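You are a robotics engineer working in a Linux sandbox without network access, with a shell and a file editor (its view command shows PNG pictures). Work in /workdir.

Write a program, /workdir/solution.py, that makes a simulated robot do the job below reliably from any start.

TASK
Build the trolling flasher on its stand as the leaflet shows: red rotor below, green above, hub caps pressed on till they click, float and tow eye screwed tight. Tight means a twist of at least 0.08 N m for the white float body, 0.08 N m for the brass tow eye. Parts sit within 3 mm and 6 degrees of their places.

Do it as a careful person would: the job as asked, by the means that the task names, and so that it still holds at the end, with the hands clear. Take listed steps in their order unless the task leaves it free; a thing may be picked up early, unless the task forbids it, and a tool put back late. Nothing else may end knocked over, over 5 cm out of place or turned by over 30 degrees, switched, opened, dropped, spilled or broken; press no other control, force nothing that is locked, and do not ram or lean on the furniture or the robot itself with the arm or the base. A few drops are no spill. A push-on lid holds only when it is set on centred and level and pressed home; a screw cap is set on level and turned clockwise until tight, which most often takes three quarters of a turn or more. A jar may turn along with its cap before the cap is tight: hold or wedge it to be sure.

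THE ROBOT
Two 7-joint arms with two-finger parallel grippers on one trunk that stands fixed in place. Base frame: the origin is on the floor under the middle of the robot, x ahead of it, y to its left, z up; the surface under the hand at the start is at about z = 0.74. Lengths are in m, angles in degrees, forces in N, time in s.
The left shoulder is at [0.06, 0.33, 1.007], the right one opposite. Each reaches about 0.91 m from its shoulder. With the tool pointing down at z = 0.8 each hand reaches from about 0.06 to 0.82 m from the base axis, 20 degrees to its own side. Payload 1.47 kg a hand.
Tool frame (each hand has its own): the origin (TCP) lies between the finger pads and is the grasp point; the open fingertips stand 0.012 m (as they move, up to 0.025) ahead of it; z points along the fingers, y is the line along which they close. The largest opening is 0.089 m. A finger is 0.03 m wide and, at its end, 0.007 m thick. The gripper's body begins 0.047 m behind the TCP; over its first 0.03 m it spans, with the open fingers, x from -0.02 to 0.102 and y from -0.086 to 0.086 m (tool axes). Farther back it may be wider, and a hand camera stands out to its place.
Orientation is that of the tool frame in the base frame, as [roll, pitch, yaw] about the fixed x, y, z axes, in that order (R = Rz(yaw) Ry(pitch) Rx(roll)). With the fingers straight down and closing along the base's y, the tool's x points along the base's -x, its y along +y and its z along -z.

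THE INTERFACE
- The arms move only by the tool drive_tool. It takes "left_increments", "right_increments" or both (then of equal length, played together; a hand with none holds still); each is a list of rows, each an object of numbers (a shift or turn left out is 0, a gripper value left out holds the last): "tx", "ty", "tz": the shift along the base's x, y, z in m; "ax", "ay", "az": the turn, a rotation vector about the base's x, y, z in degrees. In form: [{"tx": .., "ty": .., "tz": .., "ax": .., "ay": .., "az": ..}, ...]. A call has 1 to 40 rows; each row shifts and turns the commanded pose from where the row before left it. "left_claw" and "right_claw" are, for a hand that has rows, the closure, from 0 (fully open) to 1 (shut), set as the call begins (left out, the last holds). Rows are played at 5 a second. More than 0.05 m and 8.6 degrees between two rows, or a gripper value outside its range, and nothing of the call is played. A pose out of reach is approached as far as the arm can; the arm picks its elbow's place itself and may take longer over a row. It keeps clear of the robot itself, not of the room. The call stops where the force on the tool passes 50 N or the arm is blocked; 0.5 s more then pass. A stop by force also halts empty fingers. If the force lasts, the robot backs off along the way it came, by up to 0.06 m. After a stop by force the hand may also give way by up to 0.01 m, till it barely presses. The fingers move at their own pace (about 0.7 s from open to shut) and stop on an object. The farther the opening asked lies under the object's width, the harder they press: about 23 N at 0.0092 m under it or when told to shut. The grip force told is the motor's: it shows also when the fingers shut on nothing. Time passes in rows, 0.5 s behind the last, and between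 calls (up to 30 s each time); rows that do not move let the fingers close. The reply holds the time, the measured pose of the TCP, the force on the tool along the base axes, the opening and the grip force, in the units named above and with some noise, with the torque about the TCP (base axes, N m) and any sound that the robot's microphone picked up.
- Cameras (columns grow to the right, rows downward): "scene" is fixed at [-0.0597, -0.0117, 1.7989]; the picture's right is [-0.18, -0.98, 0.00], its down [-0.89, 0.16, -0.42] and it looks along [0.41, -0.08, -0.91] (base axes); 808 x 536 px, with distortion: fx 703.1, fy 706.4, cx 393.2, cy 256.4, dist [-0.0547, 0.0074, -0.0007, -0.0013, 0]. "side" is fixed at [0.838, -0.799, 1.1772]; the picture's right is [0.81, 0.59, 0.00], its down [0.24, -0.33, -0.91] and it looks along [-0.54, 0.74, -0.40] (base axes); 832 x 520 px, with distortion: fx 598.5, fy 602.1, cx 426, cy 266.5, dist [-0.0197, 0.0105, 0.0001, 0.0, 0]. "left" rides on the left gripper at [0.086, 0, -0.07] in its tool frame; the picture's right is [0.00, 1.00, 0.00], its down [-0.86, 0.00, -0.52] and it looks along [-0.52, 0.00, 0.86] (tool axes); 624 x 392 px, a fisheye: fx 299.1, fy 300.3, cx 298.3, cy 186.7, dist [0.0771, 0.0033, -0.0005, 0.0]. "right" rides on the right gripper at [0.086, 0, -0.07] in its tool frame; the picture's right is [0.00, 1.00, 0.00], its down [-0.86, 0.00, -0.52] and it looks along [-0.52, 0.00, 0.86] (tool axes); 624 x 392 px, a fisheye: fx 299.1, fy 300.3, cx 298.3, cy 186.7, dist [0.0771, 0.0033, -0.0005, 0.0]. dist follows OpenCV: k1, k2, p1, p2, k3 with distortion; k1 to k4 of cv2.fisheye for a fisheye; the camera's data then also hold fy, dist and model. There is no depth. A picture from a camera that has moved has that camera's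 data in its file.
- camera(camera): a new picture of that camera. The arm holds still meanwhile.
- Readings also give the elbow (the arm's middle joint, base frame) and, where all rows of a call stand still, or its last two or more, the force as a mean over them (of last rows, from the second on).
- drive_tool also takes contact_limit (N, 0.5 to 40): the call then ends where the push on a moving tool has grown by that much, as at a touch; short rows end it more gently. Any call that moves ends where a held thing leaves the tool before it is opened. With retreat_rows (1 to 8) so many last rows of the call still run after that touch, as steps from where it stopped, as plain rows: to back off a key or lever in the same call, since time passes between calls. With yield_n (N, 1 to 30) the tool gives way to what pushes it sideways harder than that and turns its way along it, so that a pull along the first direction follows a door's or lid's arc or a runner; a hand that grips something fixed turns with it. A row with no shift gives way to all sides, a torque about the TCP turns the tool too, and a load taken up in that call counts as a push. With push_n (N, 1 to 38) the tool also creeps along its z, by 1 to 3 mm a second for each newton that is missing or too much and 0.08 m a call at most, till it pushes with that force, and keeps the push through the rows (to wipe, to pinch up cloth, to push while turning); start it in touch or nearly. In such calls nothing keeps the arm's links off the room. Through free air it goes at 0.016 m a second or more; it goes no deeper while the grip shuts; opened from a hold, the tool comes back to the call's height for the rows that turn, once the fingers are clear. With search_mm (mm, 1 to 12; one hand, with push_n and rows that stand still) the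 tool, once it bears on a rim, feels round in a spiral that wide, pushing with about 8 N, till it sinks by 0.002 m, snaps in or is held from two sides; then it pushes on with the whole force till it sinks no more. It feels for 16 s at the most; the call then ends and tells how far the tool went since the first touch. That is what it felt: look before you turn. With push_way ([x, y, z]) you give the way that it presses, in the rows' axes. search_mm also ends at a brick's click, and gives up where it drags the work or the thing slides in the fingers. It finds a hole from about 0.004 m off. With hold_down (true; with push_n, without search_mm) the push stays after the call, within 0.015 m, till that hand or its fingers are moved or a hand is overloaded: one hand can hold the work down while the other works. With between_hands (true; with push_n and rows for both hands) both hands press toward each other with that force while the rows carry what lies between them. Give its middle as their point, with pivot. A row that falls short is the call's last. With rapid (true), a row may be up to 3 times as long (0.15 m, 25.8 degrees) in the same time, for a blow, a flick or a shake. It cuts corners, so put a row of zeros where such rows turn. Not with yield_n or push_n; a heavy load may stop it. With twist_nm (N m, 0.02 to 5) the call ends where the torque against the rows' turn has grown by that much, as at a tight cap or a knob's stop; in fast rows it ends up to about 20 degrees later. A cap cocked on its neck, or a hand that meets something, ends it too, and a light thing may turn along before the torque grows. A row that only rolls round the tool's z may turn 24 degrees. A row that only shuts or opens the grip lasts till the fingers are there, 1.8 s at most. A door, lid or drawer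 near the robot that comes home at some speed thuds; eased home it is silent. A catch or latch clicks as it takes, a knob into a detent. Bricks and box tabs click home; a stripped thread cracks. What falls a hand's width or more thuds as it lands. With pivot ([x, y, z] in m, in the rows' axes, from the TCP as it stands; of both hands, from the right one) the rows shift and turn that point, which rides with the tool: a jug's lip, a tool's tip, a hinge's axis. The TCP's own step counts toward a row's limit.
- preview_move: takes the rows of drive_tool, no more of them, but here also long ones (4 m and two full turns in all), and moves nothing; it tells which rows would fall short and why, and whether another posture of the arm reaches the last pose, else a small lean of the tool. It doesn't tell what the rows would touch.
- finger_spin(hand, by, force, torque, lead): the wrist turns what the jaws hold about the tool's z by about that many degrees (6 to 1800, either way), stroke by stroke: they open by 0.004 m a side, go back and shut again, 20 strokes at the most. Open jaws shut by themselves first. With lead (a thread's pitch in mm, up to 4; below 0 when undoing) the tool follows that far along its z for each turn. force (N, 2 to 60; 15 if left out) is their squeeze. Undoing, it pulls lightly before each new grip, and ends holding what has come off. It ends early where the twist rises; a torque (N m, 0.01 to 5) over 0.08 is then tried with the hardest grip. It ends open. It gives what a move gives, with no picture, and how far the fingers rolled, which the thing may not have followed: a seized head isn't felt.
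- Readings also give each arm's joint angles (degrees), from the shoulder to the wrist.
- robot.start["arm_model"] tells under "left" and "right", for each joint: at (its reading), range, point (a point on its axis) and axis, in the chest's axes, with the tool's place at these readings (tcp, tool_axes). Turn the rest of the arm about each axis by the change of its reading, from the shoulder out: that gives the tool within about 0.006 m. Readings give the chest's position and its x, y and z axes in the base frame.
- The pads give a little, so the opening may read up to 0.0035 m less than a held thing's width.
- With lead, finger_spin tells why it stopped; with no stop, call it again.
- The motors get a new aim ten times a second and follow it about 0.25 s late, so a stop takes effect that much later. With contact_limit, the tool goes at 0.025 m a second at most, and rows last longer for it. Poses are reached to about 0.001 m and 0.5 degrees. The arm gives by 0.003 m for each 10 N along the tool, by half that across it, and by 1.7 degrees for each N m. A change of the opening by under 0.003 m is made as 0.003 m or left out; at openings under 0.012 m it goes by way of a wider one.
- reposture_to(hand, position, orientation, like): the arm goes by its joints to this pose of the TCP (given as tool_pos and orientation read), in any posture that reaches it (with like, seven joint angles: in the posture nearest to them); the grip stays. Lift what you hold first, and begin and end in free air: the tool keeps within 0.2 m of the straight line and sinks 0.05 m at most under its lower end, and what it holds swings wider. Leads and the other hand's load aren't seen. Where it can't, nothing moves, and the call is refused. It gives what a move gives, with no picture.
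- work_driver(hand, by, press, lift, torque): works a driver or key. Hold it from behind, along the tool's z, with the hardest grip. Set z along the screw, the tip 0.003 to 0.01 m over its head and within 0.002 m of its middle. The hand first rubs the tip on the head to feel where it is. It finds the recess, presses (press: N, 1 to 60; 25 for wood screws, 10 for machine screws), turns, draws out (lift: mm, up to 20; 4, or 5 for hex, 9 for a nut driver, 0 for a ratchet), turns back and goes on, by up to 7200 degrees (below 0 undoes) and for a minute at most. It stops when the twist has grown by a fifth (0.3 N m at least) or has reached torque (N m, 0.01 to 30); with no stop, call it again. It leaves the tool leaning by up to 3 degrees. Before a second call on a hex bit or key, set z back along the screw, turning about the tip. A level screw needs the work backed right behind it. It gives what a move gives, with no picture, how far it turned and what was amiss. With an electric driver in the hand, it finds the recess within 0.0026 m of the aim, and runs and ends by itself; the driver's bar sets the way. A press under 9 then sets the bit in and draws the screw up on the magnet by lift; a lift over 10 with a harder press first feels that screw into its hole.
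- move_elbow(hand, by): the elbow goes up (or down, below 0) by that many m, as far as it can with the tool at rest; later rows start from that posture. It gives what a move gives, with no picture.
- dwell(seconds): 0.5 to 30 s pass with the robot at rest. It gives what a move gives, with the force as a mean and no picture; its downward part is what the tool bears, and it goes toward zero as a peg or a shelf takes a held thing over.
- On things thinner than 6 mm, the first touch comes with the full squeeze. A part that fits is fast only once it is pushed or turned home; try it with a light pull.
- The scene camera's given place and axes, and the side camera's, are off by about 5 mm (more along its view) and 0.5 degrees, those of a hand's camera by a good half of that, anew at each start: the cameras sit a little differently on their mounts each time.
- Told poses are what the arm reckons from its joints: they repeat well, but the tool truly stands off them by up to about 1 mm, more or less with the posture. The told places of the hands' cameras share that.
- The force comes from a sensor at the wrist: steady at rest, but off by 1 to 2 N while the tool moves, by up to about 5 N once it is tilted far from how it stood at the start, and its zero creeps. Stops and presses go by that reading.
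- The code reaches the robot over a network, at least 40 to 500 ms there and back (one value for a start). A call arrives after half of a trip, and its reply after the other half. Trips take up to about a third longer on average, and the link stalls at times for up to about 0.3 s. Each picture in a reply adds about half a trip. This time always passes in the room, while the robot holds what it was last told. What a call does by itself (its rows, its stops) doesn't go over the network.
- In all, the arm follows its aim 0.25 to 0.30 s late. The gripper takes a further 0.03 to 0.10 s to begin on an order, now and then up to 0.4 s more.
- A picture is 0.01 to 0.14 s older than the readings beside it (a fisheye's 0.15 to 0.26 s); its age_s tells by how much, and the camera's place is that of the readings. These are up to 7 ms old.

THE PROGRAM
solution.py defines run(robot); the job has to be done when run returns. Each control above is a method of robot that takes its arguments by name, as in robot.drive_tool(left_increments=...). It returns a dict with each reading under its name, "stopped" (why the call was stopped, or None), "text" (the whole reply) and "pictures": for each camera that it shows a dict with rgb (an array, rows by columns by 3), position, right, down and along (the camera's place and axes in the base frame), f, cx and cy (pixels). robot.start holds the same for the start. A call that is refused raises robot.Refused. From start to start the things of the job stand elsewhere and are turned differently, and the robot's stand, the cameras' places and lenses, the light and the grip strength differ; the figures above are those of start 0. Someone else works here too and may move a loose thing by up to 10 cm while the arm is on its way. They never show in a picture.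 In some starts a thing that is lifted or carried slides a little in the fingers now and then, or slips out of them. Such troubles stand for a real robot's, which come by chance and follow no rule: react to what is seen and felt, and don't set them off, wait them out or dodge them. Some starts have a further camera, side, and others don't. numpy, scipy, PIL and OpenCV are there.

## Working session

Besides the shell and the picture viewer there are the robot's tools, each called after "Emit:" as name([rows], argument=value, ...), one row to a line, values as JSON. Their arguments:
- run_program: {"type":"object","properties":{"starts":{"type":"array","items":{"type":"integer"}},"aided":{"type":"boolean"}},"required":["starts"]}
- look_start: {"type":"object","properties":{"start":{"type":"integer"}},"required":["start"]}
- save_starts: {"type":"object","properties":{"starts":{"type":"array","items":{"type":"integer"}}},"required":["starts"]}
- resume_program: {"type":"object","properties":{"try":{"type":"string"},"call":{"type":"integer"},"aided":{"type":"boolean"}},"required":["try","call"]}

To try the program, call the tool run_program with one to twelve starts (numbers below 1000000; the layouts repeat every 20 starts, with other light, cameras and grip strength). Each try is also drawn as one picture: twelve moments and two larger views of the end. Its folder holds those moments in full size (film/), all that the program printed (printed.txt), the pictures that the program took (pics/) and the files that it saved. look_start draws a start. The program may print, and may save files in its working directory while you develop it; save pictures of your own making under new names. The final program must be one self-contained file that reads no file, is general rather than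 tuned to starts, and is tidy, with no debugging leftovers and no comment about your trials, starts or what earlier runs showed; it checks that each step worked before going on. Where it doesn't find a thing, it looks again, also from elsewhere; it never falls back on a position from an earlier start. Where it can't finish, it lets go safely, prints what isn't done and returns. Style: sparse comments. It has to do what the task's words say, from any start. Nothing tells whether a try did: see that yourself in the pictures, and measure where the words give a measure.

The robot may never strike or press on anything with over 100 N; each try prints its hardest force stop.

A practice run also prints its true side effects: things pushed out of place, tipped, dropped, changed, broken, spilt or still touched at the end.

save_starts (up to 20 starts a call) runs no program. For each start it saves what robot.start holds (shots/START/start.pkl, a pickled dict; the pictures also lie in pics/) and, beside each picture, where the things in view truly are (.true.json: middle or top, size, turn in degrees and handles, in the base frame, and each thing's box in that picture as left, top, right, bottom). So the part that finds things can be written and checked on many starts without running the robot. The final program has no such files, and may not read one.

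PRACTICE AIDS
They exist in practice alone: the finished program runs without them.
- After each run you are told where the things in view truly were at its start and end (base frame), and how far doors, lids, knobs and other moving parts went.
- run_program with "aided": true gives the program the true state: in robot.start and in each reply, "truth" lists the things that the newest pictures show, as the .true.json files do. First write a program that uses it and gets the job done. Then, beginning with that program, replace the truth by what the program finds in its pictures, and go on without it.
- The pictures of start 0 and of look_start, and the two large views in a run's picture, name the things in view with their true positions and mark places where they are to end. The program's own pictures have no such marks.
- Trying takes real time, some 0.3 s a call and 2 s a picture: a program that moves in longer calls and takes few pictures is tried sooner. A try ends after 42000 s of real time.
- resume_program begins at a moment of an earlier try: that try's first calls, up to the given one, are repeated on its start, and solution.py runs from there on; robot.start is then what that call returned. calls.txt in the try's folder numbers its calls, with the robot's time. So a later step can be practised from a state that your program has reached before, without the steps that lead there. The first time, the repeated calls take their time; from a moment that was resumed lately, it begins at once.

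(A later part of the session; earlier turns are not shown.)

```bash
cd /workdir; cat src/l_job.py
```

```text
# ----------------------------------------------------------------- the job

PARKS = [(0.42, 0.38, 0.97), (0.36, 0.45, 1.0), (0.3, 0.42, 1.08), (0.3, 0.6, 1.0), (0.15, 0.62, 1.08)]
IN_HAND = (3, 0.6, 3, 1.5, 8, 1.5)
SCREWED = ('float', 'eye')
# Twist (N m) at which a screwed part counts as tight, with a margin.
TIGHT = 0.12


def perch(x, y, z):
    return pointing_down(180, [x, y, z]) @ pose(turn(Y * 15))


def landmarks(shape, T):
    return apply(T, shape.cloud[::len(shape.cloud) // 30 + 1])


def borne_out(verdict, colours=0.7, edges=0.35):
    return verdict[1] > colours and verdict[2] > edges


def fit_held(hand, views, play):
    """The held part's pose, with the views' offsets. Where it does not fit at once, it has slid along the pads."""
    kind, T, axes = hand.held, hand.T @ hand.grip, hand.T[:3, :3]
    pads = apply(hand.T, Z * 0.018)

    def fit(start):
        S, offsets = refine(kind.shape, start, views, (8, 4, 3, 2, 2), IN_HAND, axes, play, apply(inv(start), pads))
        return judge(kind.shape, S, views, offsets), unspun(kind, S, T), offsets

    best = fit(T)
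    if not borne_out(best[0], 0.88, 0.6):
        slid = np.array([shifted(turned(T, turn(axes[:, 1] * a), pads), axes @ [x, 0, z] * MM)
                         for x, z, a in box(range(-12, 13, 4), range(-8, 17, 4), range(-48, 49, 12))])
        merits = rough_merit(kind, slid[:, :3, :3], slid[:, :3, :3] @ kind.core + slid[:, :3, 3], views)
        other = max((fit(S) for S in slid[np.argsort(-merits)[:4]]), key=lambda found: found[0][0])
        note('slid?', best[0][:3], other[0][:3], gap(other[1], T))
        if other[0][0] > best[0][0] + 0.08 * abs(best[0][0]) and other[0][2] > best[0][2]:
            best = other
    note('grip', hand.name, (apply(best[1] @ inv(T), pads) - pads) @ axes / MM, turn_of(best[1] @ inv(T)) @ axes, 'judge', *best[0][1:3], 'opening', hand.opening)
    if not borne_out(best[0], 0.6, 0.3):
        raise Setback(f'the {kind.name} is not to be made out in the fingers')
    return best[1:]


def present_grasp(hand):
    return Grasps([(inv(hand.grip), hand.width, 0, True, 0)])


def over(hand, seat, height):
    """The tool's pose that holds the part at this height over the seat."""
    return shifted(seat, seat[:3, 2] * height) @ inv(hand.grip)


def height_over(hand, seat):
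    return apply(inv(seat) @ hand.T, hand.grip[:3, 3])[2]


def moved_much(kind, A, B):
    return norm(apply(A, kind.core) - apply(B, kind.core)) > 3 * MM or gap(A, B)[1] > 6


class Job:
    def __init__(self, robot):
        self.rig = Rig(robot)
        self.hands = list(self.rig.hands.values())
        self.room, self.tower, self.loose = None, Tower(None), []
        self.surveys, self.surveyed, self.undone = 0, False, []
        self.setbacks, self.misses, self.offered, self.fastened = 0, [], False, False

    def bodies(self, but=None):
        return bodies_of(thing for thing in self.loose + self.tower.parts if thing is not but)

    def space(self, hand=None, but=None):
        return Space(self.room, self.bodies(but), [hand.other.stance()] if hand else [])

    # Moving about

    def follow(self, hand, goal):
        legs = self.space(hand).route(hand, goal)
        for T, q in legs or ():
            if q is None:
                hand.glide(T)
            else:
                hand.reposture(T, q)
        return legs is not None

    def park(self, hand, stances=()):
        """Takes the hand out of the way of these stances of the other arm."""
        for x, y, z in PARKS:
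            goal = perch(x, y * hand.side, z)
            q = hand.chain.posture(goal)
            if q is not None and Space(self.room, self.bodies(), stances).clearance(hand.stance(goal, q), 0.03) > 0.025:
                if gap(hand.T, goal)[0] < 0.01 or self.follow(hand, goal):
                    return

    def get_to(self, hand, goal):
        """Takes the hand to the goal if there is a way. The other makes way if it has to and holds nothing."""
        q = hand.chain.posture(goal)
        if q is None:
            return False
        there = hand.stance(goal, q)
        roomy = hand.other.held or Space(self.room, [], [hand.other.stance()]).from_others(there, 0.02) > 0.015
        if roomy and self.follow(hand, goal):
            return True
        if not hand.other.held:
            note('making way for', hand.name)
            self.park(hand.other, [there])
            if self.follow(hand, goal):
                return True
        note('by way of the park', hand.name)
        self.park(hand, [hand.other.stance()])
        return self.follow(hand, goal)

    def travel(self, hand, goal):
        if not self.get_to(hand, goal):
            raise Setback(f'the {hand.name} hand has no free way')

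    def open_up(self, hand):
        if hand.opening < OPEN - 2:
            for rise in (0, 0.02, 0.04, 0.07):
                T = shifted(hand.T, Z * rise)
                if self.space(hand).clearance(hand.stance(T, opening=OPEN), 0.005) > 0.004:
                    break
            if rise:
                self.travel(hand, T)
            hand.jaws(OPEN)

    # Looking

    def look_at(self, hand, points, bodies, others=None, **wishes):
        """Takes the hand to where its camera shows the points."""
        self.open_up(hand)
        space = Space(self.room, self.bodies(), [] if others is None else others)
        banned = []
        while len(banned) < 6:
            goal = plan_look(hand, points, space, bodies + self.room.fixtures, banned, **wishes)
            if goal is None:
                break
            if self.follow(hand, goal) if hand.other.held else self.get_to(hand, goal):
                return
            note('viewpoint out of reach')
            banned.append(goal)
        raise Setback('there is no place to look from')

    def view(self, hand, but=None):
        view = hand.look()
        view.blockers = self.room.fixtures + self.bodies(but)
        for shape, T in self.bodies(but) + [(STAND, self.room.stand)]:
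            view.claim(shape, T)
        return view

    def scene(self):
        picture = self.rig.robot.camera(camera='scene')['pictures']['scene']
        return View(picture, colour_cast([picture['rgb']]))

    def find_trays(self):
        views = []
        for x, y in ((0.42, 0.38), (0.48, 0.27), (0.35, 0.22)):
            for hand in self.hands:
                goal = perch(x, y * hand.side, 0.97)
                hand.reposture(goal, hand.chain.posture(goal))
                views += hand.tune([hand.look()])
            ground = Ground(views + [self.scene()])
            if len(ground.trays()) == 2:
                self.room = self.tower.room = Room(ground)
                self.room.trays = [(TRAY, T) for T in ground.trays()]
                return
        raise Setback('the trays are not to be seen')

    def survey(self):
        """Looks over the whole table for the trays, the stand and the parts that are still loose."""
        if self.room is None:
            self.find_trays()
        views, spread = [], 1 + 0.25 * (self.surveys % 3)
        for hand, (_, tray) in zip(self.hands, self.room.trays):
            self.open_up(hand)
            own = []
            for x, y in ((-0.06, -0.15), (0.03, -0.15), (0.03, 0), (-0.06, 0), (-0.06, 0.15), (0.03, 0.15)):
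                for z in (0.94, 0.98, 1.02):
                    goal = perch(*(tray[:2, 3] + spread * np.array([x, y * hand.side])), z)
                    q = hand.chain.posture(goal)
                    if q is not None and self.space().clearance(hand.stance(goal, q), 0.02) > 0.015 and self.get_to(hand, goal):
                        own.append(hand.look())
                        break
            views += hand.tune(own) if self.room.stand is None else own
        self.surveys += 1
        self.map_table(views)
        for view in views:
            view.blockers = self.room.fixtures + bodies_of(self.tower.parts)
            for shape, T in [(STAND, self.room.stand)] + bodies_of(self.tower.parts):
                view.claim(shape, T)
        things = find_things([kind for kind in KINDS.values() if self.tower.needs(kind)], views, self.room)
        self.loose = [thing for thing in things if not self.tower.touches(thing.core)]
        self.surveyed = True
        note('survey', self.room.stand[:2, 3], heading(self.room.stand[:3, 0]), [(t.kind.name, (t.core * 1000).round().astype(int).tolist(), round(angle(t.T[:3, 2], Z)), round(t.merit)) for t in self.loose])

    def map_table(self, views):
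        ground = Ground(views + [self.scene()])
        trays, stand = ground.trays(), ground.stand()
        if self.room.stand is None:
            if len(trays) < 2 or stand is None:
                raise Lost('the trays or the stand are not to be seen')
            self.room = self.tower.room = Room(ground)
            self.room.stand = fit_flat(STAND, stand, views, (0, 90))[1]
        elif stand is not None and gap(stand, self.room.stand)[0] > 0.01:
            yaw = wrap(heading(stand[:3, 0]) - heading(self.room.stand[:3, 0]), 180)
            stand = pose(turn(Z * yaw) @ self.room.stand[:3, :3], stand[:3, 3])
            fits = fit_flat(STAND, stand, views, (0, -90 * np.sign(yaw))), fit_flat(STAND, self.room.stand, views, (0,))
            self.tower.move(max(fits, key=lambda fit: fit[0])[1] @ inv(self.room.stand))
            note('stand refitted', fits[0][0], fits[1][0], self.room.stand[:2, 3])
        if len(trays) == 2:
            self.room.fit_trays(trays, views)

    def two_views(self, points, but, rise):
        hand, views = self.hands[int(points[:, 1].mean() < self.room.stand[1, 3])], []
        for _ in range(2):
            side = views[0].eye - points.mean(0) if views else None
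            self.look_at(hand, points, self.bodies(but), side=side, apart_by=45, rise=rise)
            views.append(self.view(hand, but))
        return views

    def missed(self, thing):
        return sum(norm(thing.core - place) < 0.015 for place in self.misses)

    def examine(self, thing, kind):
        """Measures a loose part from close by, and returns the views."""
        views = self.two_views(landmarks(thing.shape, thing.T), thing, 55)
        found = identify({kind, thing.kind}, thing.core, views, self.room, thing, kind.sort == 'eye' or self.missed(thing))
        note('examined', found.kind.name, found.lie, found.merit, 'moved', (found.core - thing.core) / MM, 'tilt', angle(thing.T[:3, 2], Z), angle(found.T[:3, 2], Z), *judge(found.shape, found.T, views)[1:3])
        show('examine ' + thing.kind.name, views, [(found.shape, found.T)], apply(found.T, found.shape.middle), max(0.025, found.shape.radius * 1.2))
        if found.merit < 60:
            self.misses.append(thing.core)
            raise Lost(f'the {thing.kind.name} is not where it was')
        vars(thing).update(vars(found))
        return views

    def likely(self, kind):
        """The loose parts of a kind, or else those that it may have been mistaken for."""
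        ranked = sorted(self.loose, key=lambda thing: -thing.merit / (1 + self.missed(thing)))
        own = [thing for thing in ranked if thing.kind is kind][:self.tower.needs(kind)]
        alike = [thing for thing in ranked if thing.kind.colour == kind.colour and thing not in own
                 and sum(other.kind is thing.kind for other in ranked) > self.tower.needs(thing.kind)]
        return own or alike

    # Taking a part

    def grasp(self, hand, kind, grasps, g, goal, bodies, anyhow=False):
        """Goes in from the standoff and shuts the fingers on the part."""
        width, start = grasps.width[g], backed(goal, (goal[:3, 3] - hand.T[:3, 3]) @ goal[:3, 2])
        space = Space(self.room, bodies)
        gape = max((GAPE, GAPE + 1, GAPE + 2), key=lambda gape: 0.2 * gape + min(
            space.of_bodies(gripper(backed(goal, back), width + 2 * gape)[:1], 0.005) / MM for back in (0, 0.01)))
        hand.drive([start], width + 2 * gape, rest=1)
        hand.feel(goal, 0.005, 5)
        note('at grasp', (hand.T[:3, 3] - goal[:3, 3]) @ goal[:3, :3] / MM, hand.force, 'gape', gape)
        if gap(hand.T, goal)[0] < 2.5 * MM:
            hand.jaws(0)
            note('shut', hand.opening, 'of', width, hand.force, self.rig.reply[hand.name + '_grasp_force'])
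            if hand.opening > 0.5 and (abs(hand.opening - width) < 2.5 or anyhow):
                hand.held, hand.grip, hand.width, hand.sets = kind, inv(grasps.T[g]), hand.opening, grasps.sets[g]
                return
            hand.jaws(max(width, hand.opening) + 2 * gape)
        hand.glide(start)
        raise Lost(f'the fingers missed the {kind.name}')

    def stand_off(self, hand, goal, width):
        """Takes the hand to the start of its way in, with the fingers as wide as there is room for."""
        goal = backed(goal, STANDOFF)
        q = hand.chain.posture(goal)
        if q is None:
            raise Setback(f'the {hand.name} arm does not reach')
        space = Space(self.room, self.bodies(), [hand.other.stance()] if hand.other.held else [])
        opening = next((o for o in (OPEN, 65, 45) if o > width + 2 * GAPE
                        and space.clearance(hand.stance(goal, q, o), 0.008) > 0.007), width + 2 * GAPE)
        if opening < hand.opening - 2:
            hand.jaws(opening)
        self.travel(hand, goal)

    def holds(self, thing, grasps):
        places = twins(thing.kind, thing.T) if grasps is grasps_of(thing.kind) else np.array([thing.T])
        return {hand: Holds(hand, grasps, places, self.space(but=thing), False) for hand in self.hands}

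    def pick(self, thing, views, plan):
        """Takes hold of a part as planned, after a last look at it."""
        kind, (_, hand, grasps, g, place, purpose) = thing.kind, plan
        goal = place @ grasps.T[g]
        note('plan', plan[0], hand.name, 'width', grasps.width[g], 'q', grasps.cost[g], 'lean', angle(goal[:3, 2], -Z), purpose, 'model' if grasps is grasps_of(kind) else 'rough')
        hand.tried.append(goal)
        self.stand_off(hand, goal, grasps.width[g])
        view = self.view(hand, thing)
        if thing.lie == 'built':
            view.claimed[:] = 0
        T, offsets = refine(kind.shape, thing.T, [view] + views, (5, 3, 2, 2), SLACKS[thing.lie], play=0.8)
        T = unspun(kind, shifted(T, offsets[0]), thing.T)
        verdict = judge(kind.shape, T, [view])
        note('last look', (apply(T, kind.core) - thing.core) / MM, gap(T, thing.T)[1], *verdict[1:3])
        show('last look', [view], [(kind.shape, T)], thing.core)
        self.misses.append(thing.core)
        if not borne_out(verdict, 0.65, 0.3):
            raise Lost(f'the {kind.name} has been moved')
        self.grasp(hand, kind, grasps, g, T @ inv(thing.T) @ goal, self.bodies(thing) + [(kind.shape, T)], purpose == 'move')
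        self.loose.remove(thing)
        return hand

    def lift(self, hand):
        """Raises the held part off what it lies on, or off the rod."""
        low = apply(hand.T @ hand.grip, hand.held.shape.vertices)[:, 2].min()
< truncated lines 310-356 >
...it is held')
        g = found[1]
        note('hand over', found[0], 'width', grasps.width[g], 'q', grasps.cost[g], 'at', place[:3, 3])
        self.open_up(taker)
        self.travel(giver, place @ inv(giver.grip))
        self.stand_off(taker, giver.T @ giver.grip @ grasps.T[g], grasps.width[g])
        views, before = [taker.look(), giver.look()], giver.T @ giver.grip
        T, offsets = fit_held(giver, views, 0.8)
        show('hand over', views, [(kind.shape, T)], apply(T, kind.core), 0.04)
        giver.grip = inv(giver.T) @ shifted(T, offsets[1])
        if moved_much(kind, giver.T @ giver.grip, before) and taking_over(inv(giver.grip), giver.width, ends[taker], g) is None:
            raise Setback(f'the {kind.name} has slid in the fingers')
        T = shifted(T, offsets[0])
        self.grasp(taker, kind, grasps, g, T @ grasps.T[g], [(kind.shape, T)] + gripper(T @ inv(giver.grip), giver.opening))
        giver.let_go()
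        giver.glide(backed(giver.order, STANDOFF))

    # Setting it on

    def seat_for(self, hand, seats):
        """The seat on which the hand can set its part as it holds it, or None."""
        found = hand.sets and Holds(hand, present_grasp(hand), seats, self.space(), True).exact(0)
        return found[1] if found else None

    def sight(self, views, loose, known=None):
        """Finds the tower in the views, and lines them up with the first. Returns how far off its model is."""
        F = pose(None, [*self.room.stand[:2, 3], self.tower.top()])
        shape, rest = self.tower.landmark(F)
        for view in views:
            view.blockers = rest + loose

        def fit(start, reaches, slack):
            T, offsets = refine(shape, start, views, reaches, slack, play=1.0, pivot=np.zeros(3))
            return judge(shape, T, views, offsets), T, offsets

        if known is None:
            wide = (10, 5, 3, 2, 2), (4, 4, 1, 1, 1, 8)
            best = fit(F, *wide)
            if self.tower.spins() and not borne_out(best[0], 0.85, 0.62):
                other = max((fit(F @ pose(turn(Z * a)), *wide) for a in (-36, -24, -12, 12, 24, 36)), key=lambda found: found[0][0])
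                note('spun?', best[0][:3], other[0][:3], turn_of(other[1]))
                best = other if other[0][2] > best[0][2] + 0.04 else best
        else:
            best = fit(known @ F, (5, 3, 2, 2), (1.5, 1.5, 0.5, 1, 1, 8))
        verdict, T, offsets = best
        note('sight', (T[:3, 3] + offsets[0] - F[:3, 3]) / MM, turn_of(T), 'apart', (offsets[1] - offsets[0]) / MM, *verdict[1:3])
        if not borne_out(verdict, 0.62, 0.3):
            show('no tower', views, [(shape, T)], F[:3, 3], 0.06)
            raise Lost('the stand is not as it was')
        T = shifted(T, offsets[0])
        for view, offset in zip(views, offsets):
            view.trim = offsets[0] - offset
            view.T, view.blockers = shifted(view.T, view.trim), rest + [(shape, T)]
        return T @ inv(F)

    def aim(self, hand, known=None):
        """Measures the held part and the tower against each other. Returns the sighting and its views."""
        views = [hand.look(), hand.other.look()]
        D = self.sight(views, [(hand.held.shape, hand.T @ hand.grip)], known)
        hand.grip = inv(hand.T) @ fit_held(hand, views, 0.25)[0]
        show('aim ' + hand.held.name, views, [(hand.held.shape, hand.T @ hand.grip), views[0].blockers[-1]], apply(hand.T, hand.grip[:3, 3]), 0.035, 360)
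        return D, views

    def watch(self, hand, seat):
        """Takes the other hand to where it sees the part go in, out of the way of all that follows."""
        entry, T = self.tower.entry(), seat @ inv(hand.grip)
        mouth = apply(seat, Z * entry)
        poses = [shifted(T, Z * h) for h in np.linspace(0, entry + 0.035, 3 + int(entry / 0.02))]
        if hand.held.sort in SCREWED:
            poses += [turned(shifted(T, Z * h), turn(Z * a), mouth) for h in (0, 0.03) for a in range(-135, 91, 45) if a]
        self.look_at(hand.other, mouth + box((-0.005, 0.005), (-0.005, 0.005), (0, 0.004, 0.009)),
                     bodies_of(self.tower.parts) + gripper(shifted(T, Z * (entry + 0.004)), hand.width),
                     [hand.stance(S, opening=hand.width + 2 * LEEWAY) for S in poses],
                     side=apply(hand.T, MOUNT[:3, 3]) - mouth, rise=30)

    def set_on(self, hand, nominal):
        kind, entry, grip = hand.held, self.tower.entry(), hand.grip
        self.offered = True
        self.travel(hand, over(hand, nominal, entry + 0.022))
        self.watch(hand, nominal)
        D, _ = self.aim(hand)
        if gap(D @ nominal, nominal)[0] > 0.007 or kind.sort == 'vane' and abs(heading(D[:3, 0])) > 6:
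            self.tower.follow(D)
            raise Setback('the tower has shifted')
        if moved_much(kind, grip, hand.grip) and self.seat_for(hand, np.array([nominal])) is None:
            raise Setback(f'the {kind.name} has slid in the fingers')
        for _ in range(3):
            hand.glide(over(hand, D @ nominal, entry + 0.005))
            D, views = self.aim(hand, D)
            if self.insert(hand, D @ nominal):
                break
            hand.glide(shifted(hand.order, Z * (entry + 0.005 - height_over(hand, D @ nominal))))
        else:
            raise Setback(f'the {kind.name} does not go in')
        self.finish(hand, kind, D @ nominal)
        later = [hand.look(), hand.other.look()]
        for view, before in zip(later, views):
            view.T, view.blockers = shifted(view.T, before.trim), before.blockers
        T = self.find_on_tower(later, [D @ nominal], [0])
        if T is None or not self.accept(T, D):
            self.tower.follow(D)
            raise (Lost if T is None else Setback)(f'the {kind.name} is not in its place')

    def insert(self, hand, seat):
        """Lowers the part onto its seat, feeling for the way in where it catches. Tells whether it went in."""
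        kind, entry, down = hand.held, self.tower.entry(), -seat[:3, 2]
        near = entry - 0.003 if kind.sort in SCREWED else 0.004 if kind.sort == 'cap' else 0.002
        hand.glide(over(hand, seat, entry + 0.003))
        note('before descent', apply(inv(seat) @ hand.T, hand.grip[:3, 3]) / MM, 'entry', entry / MM, 'lean', angle(hand.T[:3, 2], -Z))
        mouth = over(hand, seat, max(entry - 0.008, 0))
        hand.drive(line(hand.order, mouth, 0.0015) + line(mouth, over(hand, seat, -0.002), 0.003), contact_limit=6)
        note('down', apply(inv(seat) @ hand.T, hand.grip[:3, 3]) / MM, hand.force)
        if height_over(hand, seat) > near:
            hand.drive([], rest=2, push_n=6, search_mm=3, push_way=down.tolist())
            note('searched', apply(inv(seat) @ hand.T, hand.grip[:3, 3]) / MM, hand.force)
            hand.feel(shifted(hand.order, down * (height_over(hand, seat) + 0.002)), 0.003, 6)
            note('down again', apply(inv(seat) @ hand.T, hand.grip[:3, 3]) / MM, hand.force)
        if height_over(hand, seat) > entry - 0.003:
            return False
        if height_over(hand, seat) > near:
            note('loosening')
            hand.let_go()
            if kind.sort == 'cap':
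                hand.feel(over(hand, seat, 0.001), 0.003, 6)
                hand.jaws(0)
                hand.held = kind
        return True

    def finish(self, hand, kind, seat):
        """Presses a cap on or screws a part tight, lets go and draws back."""
        if kind.sort == 'cap':
            self.fastened = self.press(hand, seat[:3, 2])
        if kind.sort in SCREWED:
            self.fastened = self.screw(hand, seat[:3, 2])
        hand.let_go(hand.width + 2 * LEEWAY)
        hand.glide(shifted(hand.order, seat[:3, 2] * 0.035))

    def press(self, hand, axis):
        self.rig.sounds = ''
        for limit in (22, 31, 40):
            hand.feel(shifted(hand.order, axis * -0.036), 0.001, limit)
            note('pressed', limit, hand.T[:3, 3] / MM, self.rig.sounds)
            if 'snap' in self.rig.sounds or 'click' in self.rig.sounds:
                return True
        return False

    def screw(self, hand, axis):
        """Turns the part clockwise, by half a turn with each grip. Tells whether it became tight."""
        kind, start, centre = hand.held, hand.order, apply(hand.order, hand.grip[:3, 3])

        def at(a, sunk=0.0015):
            return shifted(turned(start, turn(axis * -a), centre), axis * -sunk)

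        def reached():
            return -turn_of(hand.order @ inv(start)) @ axis

        for stroke in range(10):
            idle = hand.moment @ axis
            if hand.drive([at(a) for a in np.arange(reached() + 3, 91, 3)], twist_nm=0.05):
                for _ in range(10):
                    stopped = hand.drive([at(reached() + a) for a in range(1, 5)], rest=2, twist_nm=TIGHT)
                    note('tightening', reached(), hand.moment @ axis - idle, hand.force, hand.opening)
                    if stopped or hand.moment @ axis - idle > TIGHT:
                        return True
            note('stroke', stroke, reached(), hand.moment @ axis - idle, hand.force, hand.opening, hand.T[:3, 3] / MM)
            hand.let_go(38 if kind.sort == 'eye' else 14)
            if hand.drive([at(a, 0) for a in np.linspace(reached(), reached() - 180, 23)]):
                raise Setback(f'the {hand.name} arm was held up')
            hand.jaws(0)
            hand.held = kind
        return False

    # Checking

    def find_on_tower(self, views, seats, heights):
        """The pose of the next part, if the views show it on or over one of the seats."""
        kind, fits = self.tower.wanted, []
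        for seat, height in itertools.product(seats, heights):
            for spin in range(0, 180, 30) if kind.sort == 'eye' else [0]:
                T = seat @ pose(turn(Z * spin), Z * height)
                for reaches in (8, 4, 3), (2, 2):
                    T, offsets = refine(kind.shape, T, views, reaches, (2, 2, 4, 4, 4, 15), play=0.4, pivot=np.zeros(3))
                    T = best_spin(kind, T, views) if kind.sort == 'hub' and reaches[0] > 2 else T
                fits.append((judge(kind.shape, T, views, offsets), T, seat))
        verdict, T, seat = max(fits, key=lambda fit: fit[0][0])
        note('on tower', kind.name, (inv(seat) @ T)[:3, 3] / MM, turn_of(inv(seat) @ T), *verdict[1:3])
        show('placed ' + kind.name, views, [(kind.shape, T), views[0].blockers[-1]], apply(seat, Z * 0.01), 0.04, 360)
        return T if borne_out(verdict, 0.72, 0.45) else None

    def accept(self, T, D):
        """Counts the next part as built if it sits, and is fast where it has to be."""
        kind = self.tower.wanted
        seat = min(self.tower.seats(), key=lambda seat: sum(gap(D @ seat, T)))
        slack = kind.sort in ('cap', *SCREWED) and not self.fastened
        if not sits(kind, T, D @ seat) or slack and self.setbacks < 4:
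            return False
        self.undone += [f'making the {kind.name} fast'] * slack
        spin = heading((inv(D) @ T @ inv(seat))[:3, 0]) if kind.sort in ('hub', 'eye') else 0
        self.tower.parts.append(Thing(kind, seat @ pose(turn(Z * spin))))
        self.tower.follow(D)
        self.loose = [thing for thing in self.loose if not self.tower.touches(thing.core)]
        self.setbacks, self.misses, self.offered, self.fastened = 0, [], False, False
        for hand in self.hands:
            hand.tried = []
        return True

    def mend(self, ends):
        """After a setback, looks whether the next part is on the tower already, and goes on from there."""
        kind, seats, entry = self.tower.wanted, self.tower.seats(), self.tower.entry()
        seats = seats if kind.sort == 'vane' else seats[:1]
        self.loose = [thing for thing in self.loose if thing.lie != 'built']
        views = self.two_views(np.vstack([apply(T, box((-0.01, 0.01), (-0.01, 0.01), (0.005, 0.012))) for T in seats]), None, 35)
        for view in views:
            view.claimed[:] = 0
        D = self.sight(views, [(kind.shape, seats[0])] * (kind.sort != 'vane'))
        T = self.find_on_tower(views, D @ seats, np.arange(0, entry + 0.002, 0.007))
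        if T is None:
            self.tower.follow(D)
        elif not self.accept(T, D):
            thing = Thing(kind, T, 'built')
            self.loose = [thing] + [other for other in self.loose if norm(other.core - thing.core) > 0.012]
            plan = plan_fetch(self.holds(thing, grasps_of(kind)), ends)
            if not plan:
                raise Lost(f'the {kind.name} is stuck on the tower')
            hand = self.pick(thing, views, plan)
            if kind.sort in ('cap', *SCREWED) and plan.purpose == 'set' and height_over(hand, D @ seats[0]) < entry - 0.003:
                self.finish(hand, kind, D @ seats[0])
                raise Setback(f'the {kind.name} had to be fastened again')
            self.lift(hand)
        return T is not None

    # The whole of it

    def advance(self):
        """Takes the next part one stage further."""
        hand = next((hand for hand in self.hands if hand.held), None)
        if hand and (not self.surveyed or self.setbacks - hand.since > 1):
            return self.put_down(hand)
        if not self.surveyed:
            return self.survey()
        checkpoint(self)
        seat = hand and self.seat_for(hand, self.tower.seats())
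        if seat is not None:
            return self.set_on(hand, seat)
        grasps = grasps_of(self.tower.wanted)
        ends = {hand: Holds(hand, grasps, self.tower.seats(), self.space(), True) for hand in self.hands}
        if hand:
            return self.hand_over(hand, ends)
        if not (self.offered and self.mend(ends)):
            self.fetch(ends)
        for hand in self.hands:
            hand.since = self.setbacks

    def withdraw(self, hand):
        for move in (self.put_down, self.park) if hand.held else (self.park,):
            try:
                move(hand)
            except (Setback, self.rig.robot.Refused):
                if hand.held:
                    hand.held = None
                    hand.feel(shifted(hand.order, Z * -0.3), 0.01, 4)
                    hand.let_go()

    def build(self):
        trouble = None
        while len(self.tower.parts) < len(STEPS) and self.setbacks < 9:
            try:
                self.advance()
            except (Setback, self.rig.robot.Refused) as setback:
                note('SETBACK', type(setback).__name__, setback)
                trouble, self.setbacks = setback, self.setbacks + 1
                self.surveyed &= not isinstance(setback, Lost)
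        for hand in self.hands if self.room else ():
            self.withdraw(hand)
        if len(self.tower.parts) < len(STEPS):
            self.undone.append(', '.join(name for name, _ in STEPS[len(self.tower.parts):]) + f' ({trouble})')
        print('Not done: ' + '; '.join(self.undone) if self.undone else 'The flasher is built.')


def run(robot):
    resumed(Job, robot).build()
```

```bash
cd /workdir; sed -n 305,360p src/l_job.py; cat src/k_tower.py; cat src/c_parts.py
```

```text
        return hand

    def lift(self, hand):
        """Raises the held part off what it lies on, or off the rod."""
        low = apply(hand.T @ hand.grip, hand.held.shape.vertices)[:, 2].min()
        threaded = self.tower.parts and norm((hand.T @ hand.grip - self.room.stand)[:2, 3]) < 0.008
        hand.glide(shifted(hand.order, Z * max(LIFT, self.tower.top() + 0.012 - low if threaded else 0)))

    def fetch(self, ends):
        """Picks up the next part. One that is hemmed in is first moved into the open."""
        kind, hemmed = self.tower.wanted, []
        for thing in self.likely(kind):
            views = self.examine(thing, kind)
            if thing.kind is kind:
                plan = plan_fetch(self.holds(thing, grasps_of(kind)), ends)
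                if plan:
                    return self.lift(self.pick(thing, views, plan))
                note('no plan')
                hemmed.append((thing, views))
        for rough, (thing, views) in itertools.product((False, True), hemmed):
            grasps = rough_grasps(kind, thing.T) if rough else grasps_of(kind)
            plan = plan_pick(self.holds(thing, grasps), 'move', lambda hand: 0, lambda hand, g: (0,))
            if plan:
                hand = self.pick(thing, views, plan)
                self.lift(hand)
                self.put_down(hand)
                raise Setback(f'the {kind.name} had to be moved into the open')
        raise Lost(f'there is no {kind.name} to be had')

    def put_down(self, hand):
        """Lays the held part where there is room, upright if the grip allows."""
        kind, space = hand.held, self.space()
        spots, ups = space.open_spots(), [*(kind.ups or [Z]), -hand.grip[2, :3]]
        for drop, up in itertools.product((0.001, 0.005, 0.012), ups):
            places = rests(kind, up, spots, drop, space)
            found = len(places) and Holds(hand, present_grasp(hand), places, space, False).exact(0)
            if found and self.get_to(hand, shifted(found[1], Z * 0.03) @ inv(hand.grip)):
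                hand.feel(shifted(hand.order, Z * -0.031), 0.003, 3)
                self.loose.append(Thing(kind, hand.T @ hand.grip, merit=np.inf))
                note('put down', found[1][:3, 3], 'up', up, 'drop', drop / MM, (hand.T @ hand.grip - found[1])[:3, 3] / MM)
                hand.let_go()
                return hand.glide(backed(hand.order, STANDOFF))
        raise Setback(f'there is no place to lay the {kind.name} down')

    def hand_over(self, giver, ends):
        taker, kind = giver.other, giver.held
        grasps = grasps_of(kind)
        found = taking_over(inv(giver.grip), giver.width, ends[taker])
        place = found and plan_meeting(giver, grasps.T[found[1]], grasps.width[found[1]], self.space())
        if place is None:
            self.put_down(giver)
            raise Setback(f'the {kind.name} cannot be handed over as it is held')
        g = found[1]
        note('hand over', found[0], 'width', grasps.width[g], 'q', grasps.cost[g], 'at', place[:3, 3])
        self.open_up(taker)
        self.travel(giver, place @ inv(giver.grip))

# --------------------------------------------------------------- the tower

# The leaflet's order, with the height (mm) of each part's seat above the table.
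STEPS = [('keel', 16), ('bead', 48), ('red hub', 60), *[('red vane', 72)] * 4, ('red cap', 84.5), ('float', 96.7),
         ('bead', 140.7), ('green hub', 152.7), *[('green vane', 164.7)] * 4, ('green cap', 177.2), ('bead', 187.6), ('eye', 201.2)]
KEEL_ROD = Shape([(vertices / MM, colour) for vertices, colour in KEEL.solids[1:]])


def bodies_of(things):
    return [(thing.shape, thing.T) for thing in things]


class Tower:
    """What has been built on the stand so far."""

    def __init__(self, room):
        self.room, self.parts = room, []

    @property
    def wanted(self):
        return KINDS[STEPS[len(self.parts)][0]]

    def needs(self, kind):
        return sum(name == kind.name for name, _ in STEPS[len(self.parts):])

    def last(self, *sorts):
        return next((part for part in reversed(self.parts) if part.kind.sort in sorts), None)

    def seats(self):
        """The poses in which the next part is at home."""
        if self.wanted.sort != 'vane':
            seat = shifted(self.room.stand, Z * STEPS[len(self.parts)][1] * MM)
            step = self.wanted.spin if self.wanted.sort in ('keel', 'hub') else 15
            return np.array([seat @ pose(turn(Z * a)) for a in range(0, 360, step)])
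        holes = [T @ pose(None, [HOLE_RADIUS, 0, 0.012]) for T in twins(self.last('hub').kind, self.last('hub').T)]
        return np.array([T for T in holes if all(gap(T, part.T)[0] > 0.005 for part in self.parts)])

    def top(self):
        """The height at which the next part begins to go in."""
        if self.wanted.sort in ('keel', 'vane'):
            return self.seats()[0, 2, 3] + (0.016 if self.wanted.sort == 'keel' else 0.01)
        shaft = self.last('keel', 'float')
        return apply(shaft.T, shaft.shape.vertices)[:, 2].max()

    def entry(self):
        return self.top() - self.seats()[0, 2, 3]

    def touches(self, point):
        return any(part.shape.distance(apply(inv(part.T), point[None]))[0] < 3 * MM for part in self.parts)

    def spins(self):
        return any(part.kind.sort == 'hub' for part in self.head())

    def head(self):
        """The topmost parts that turn as one."""
        base = self.last('float') or self.last('hub') or self.last('keel')
        return self.parts[self.parts.index(base):] if base else []

    def landmark(self, F):
        """The shape, in the frame F, by which the next seat is found, and the bodies that only stand in the way."""
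        head = self.head()
        if not head:
            return joined([(STAND, inv(F) @ self.room.stand)]), self.room.trays
        bodies = bodies_of(head) + [(KEEL_ROD, self.parts[0].T)] * (head[0].kind.sort == 'hub')
        rest = [part for part in self.parts[1:] if part not in head]
        return joined([(shape, inv(F) @ T) for shape, T in bodies]), bodies_of(rest) + [(STAND, self.room.stand)]

    def move(self, D):
        for part in self.parts:
            part.T = D @ part.T
        self.room.stand = D @ self.room.stand

    def follow(self, D):
        """Takes over how a sighting found the top of the tower shifted, and its rotor spun."""
        centre = np.r_[self.room.stand[:2, 3], self.parts[-1].T[2, 3] if self.parts else TABLE]
        for part in self.head() if self.spins() else ():
            part.T = turned(part.T, turn(Z * heading(D[:3, 0])), centre)
        self.move(pose(None, (apply(D, centre) - centre) * [1, 1, 0]))


def sits(kind, T, seat):
    """Whether a part in this pose is at home on the seat."""
    if kind.sort == 'bead' and T[2, 2] < 0:
        T = twins(kind, T)[-1]
    x, y, z = apply(inv(seat), T[:3, 3])
    askew = gap(T, seat)[1] if kind.sort in ('keel', 'vane') else angle(T[:3, 2], seat[:3, 2])
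    return abs(z) < 2.5 * MM and math.hypot(x, y) < 3.5 * MM and askew < 6

RED, GREEN, PINK, GOLD, ORANGE, PALE, GREY, WOOD, MAT, HOLE = range(10)
HOLE_RADIUS = 17 * MM


def bore(radius, height):
    return [(lathe((radius, height), sides=16), Z), (lathe((radius, 0), sides=16), -Z)]


def vane_shape(colour):
    x = np.array([11, 16, 23, 31, 40, 49, 58, 67, 75, 82.0])
    w = np.array([6.8, 9.65, 12.5, 14.4, 15.3, 14.9, 13.15, 10.1, 5.6, 0.3])
    leaf = np.vstack([np.c_[x, side * w, np.full(len(x), z)] for side in (-1, 1) for z in (-0.5, 0.5)])
    leaf = leaf @ turn(X * (30 if colour == RED else -30)).T + [0, 0, 5.5]
    peg = np.vstack([box((-4, 4), (-4, 4), (-9, 0)), oblong((-3, 3), (-3, 3), -10)])
    return Shape([(box((-7.5, 11), (-6, 6), (0, 11)), colour), (peg, colour), (leaf, PALE)])


def hub_shape(colour):
    holes = [(oblong((12.9, 21.1), (-4.1, 4.1), z) @ turn(Z * 90 * k).T, side)
             for k in range(4) for z, side in ((11.7, Z), (0, -Z))]
    return Shape([(lathe((28.2, 0), (28.2, 11.7), sides=64), colour), (lathe((7.3, 11.7), (7.3, 24)), colour)],
                 holes + bore(3.2, 24), spacing=2)


def cap_shape(colour):
    return Shape([(lathe((23.5, 0), (23.5, 1.5), sides=64), colour), (lathe((8.7, 1.5), (8.7, 10.3)), colour)],
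                 bore(2.6, 10.3), spacing=2)


def eye_shape():
    outline = ((6.4, 7.6), (13, 14.9), (11.7, 26.1), (7.2, 29.7))
    plate = np.array([(side * w, y, z) for w, z in outline for side in (-1, 1) for y in (-2, 2)])
    holes = [(lathe((3.6, 2), sides=16) @ turn(X * side * -90).T + [0, 0, 21.5], side * Y) for side in (-1, 1)]
    return Shape([(lathe((7, 0), (7, 8)), GOLD), (plate, GOLD)], holes + [(lathe((2.4, 0), sides=12), -Z)])


def pins(*places):
    return [(box((x - 2, x + 2), (y - 2, y + 2), (12, 17)), WOOD) for x, y in places]


def finger_tip(opening):
    """How far (mm) the fingertips stand ahead of the tool's origin."""
    return math.sqrt(55 ** 2 - (opening / 2 - 8.98) ** 2) - 30.04


@functools.lru_cache(64)
def finger_shape(opening):
    tip, solids = finger_tip(opening), []
    for side in (-1, 1):
        a, b, c, d = side * (opening / 2 + np.array([0, 2.4, 7.2, 14]))
        for half, y, end in ((14.7, (a, b), tip - 1.2), (15, (b, c), tip)):
            solids.append((np.vstack([box((-half, half), y, (tip - 40, end - 1.5)), box((-13.3, 13.3), y, (end,))]), GREY))
        solids.append((box((-7, 7), (c, d), (tip - 40, tip - 11)), GREY))
    return Shape(solids)


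@functools.lru_cache(64)
def link_shape(opening):
    """The links behind the fingers, and the gripper's housing."""
    tip, half = finger_tip(opening), opening / 2
    swung = math.atan2(half - 8.98, tip + 30.04) - math.atan2(35.5, 42)
    elbow = np.array([35, -91]) + np.array([[52, 20], [40, -2]]) @ turn(Z * -math.degrees(swung))[:2, :2].T
    link = [(half + 3, tip - 40), (half + 16, tip - 38), (half + 34, tip - 58), (14, -76), (35, -98), *elbow]
    solids = [np.array([(x, side * y, z) for y, z in link for x in (-15, 15)]) for side in (-1, 1)]
    return Shape([(vertices, GREY) for vertices in solids + [box((-22, 32), (-53, 53), (-110, -47))]], spacing=6)


def gripper(T, opening):
    opening = max(0, round(opening * 2) / 2)
    return [(finger_shape(opening), T), (link_shape(opening), T), (WRIST, T)]


WRIST = Shape([(vertices, GREY) for vertices in (
    lathe((45, -290), (45, -100), sides=12), box((-57, -22), (-18, 18), (-122, -85)), box((69, 104), (-16, 16), (-93, -57)),
    np.vstack([box((30, 45), (-7, 7), (-132, -118)), box((78, 92), (-7, 7), (-90, -76))]))], spacing=8)
BEAD = Shape([(lathe((6, 0), (7.4, 1.5), (7.4, 10.5), (6, 12)), PINK)], bore(3.6, 12), spacing=1.2)
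KEEL = Shape([(box((-18, 18), (-6, 6), (0, 32)), GOLD), (lathe((2.35, 32), (2.35, 85.8), (1.4, 87), sides=16), PALE)])
FLOAT = Shape([(lathe((8, 0), (8, 7.4)), GOLD), (lathe((8.3, 7.4), (15, 15), (15, 21)), PALE),
               (lathe((15, 21), (15, 29)), ORANGE), (lathe((15, 29), (15, 35), (7.3, 44)), PALE),
               (lathe((2.35, 44), (2.35, 109.8), (1.4, 111), sides=16), PALE)])
EYE = eye_shape()
STAND = Shape([(box((-60, 60), (-60, 60), (0, 12)), GREY), (box((-28.1, 28.1), (-15.4, 15.4), (12, 31.7)), PALE)],
              [(oblong((-18.2, 18.2), (-6.2, 6.2), 31.7), Z)], spacing=3)
BOARD = [(box((-115, 115), (-130, 130), (0, 12)), WOOD), (box((18, 42), (-120, 120), (12, 24)), WOOD)]
TRAY = Shape(BOARD + pins((-80, 95), (-80, 45), (-25, 82)), spacing=5)
KEEL_TRAY = Shape(BOARD + pins((-80, -45), (-80, -95)) + [(box((-45, -15), (-108, -52), (12, 24)), WOOD)], spacing=5)
RACK_SEATS = [pose(None, np.array([30, y, 24]) * MM) for y in (-93, -31, 31, 93)]
KEEL_SEAT = pose(turn(Z * 90), np.array([-30, -80, 13]) * MM)
SLOT = Shape([(box((-20, 20), (-8, 8), (0, 22)), HOLE)], spacing=10)
SLOT_PLACES = {KEEL_TRAY: KEEL_SEAT, STAND: pose(None, Z * 16 * MM)}
```

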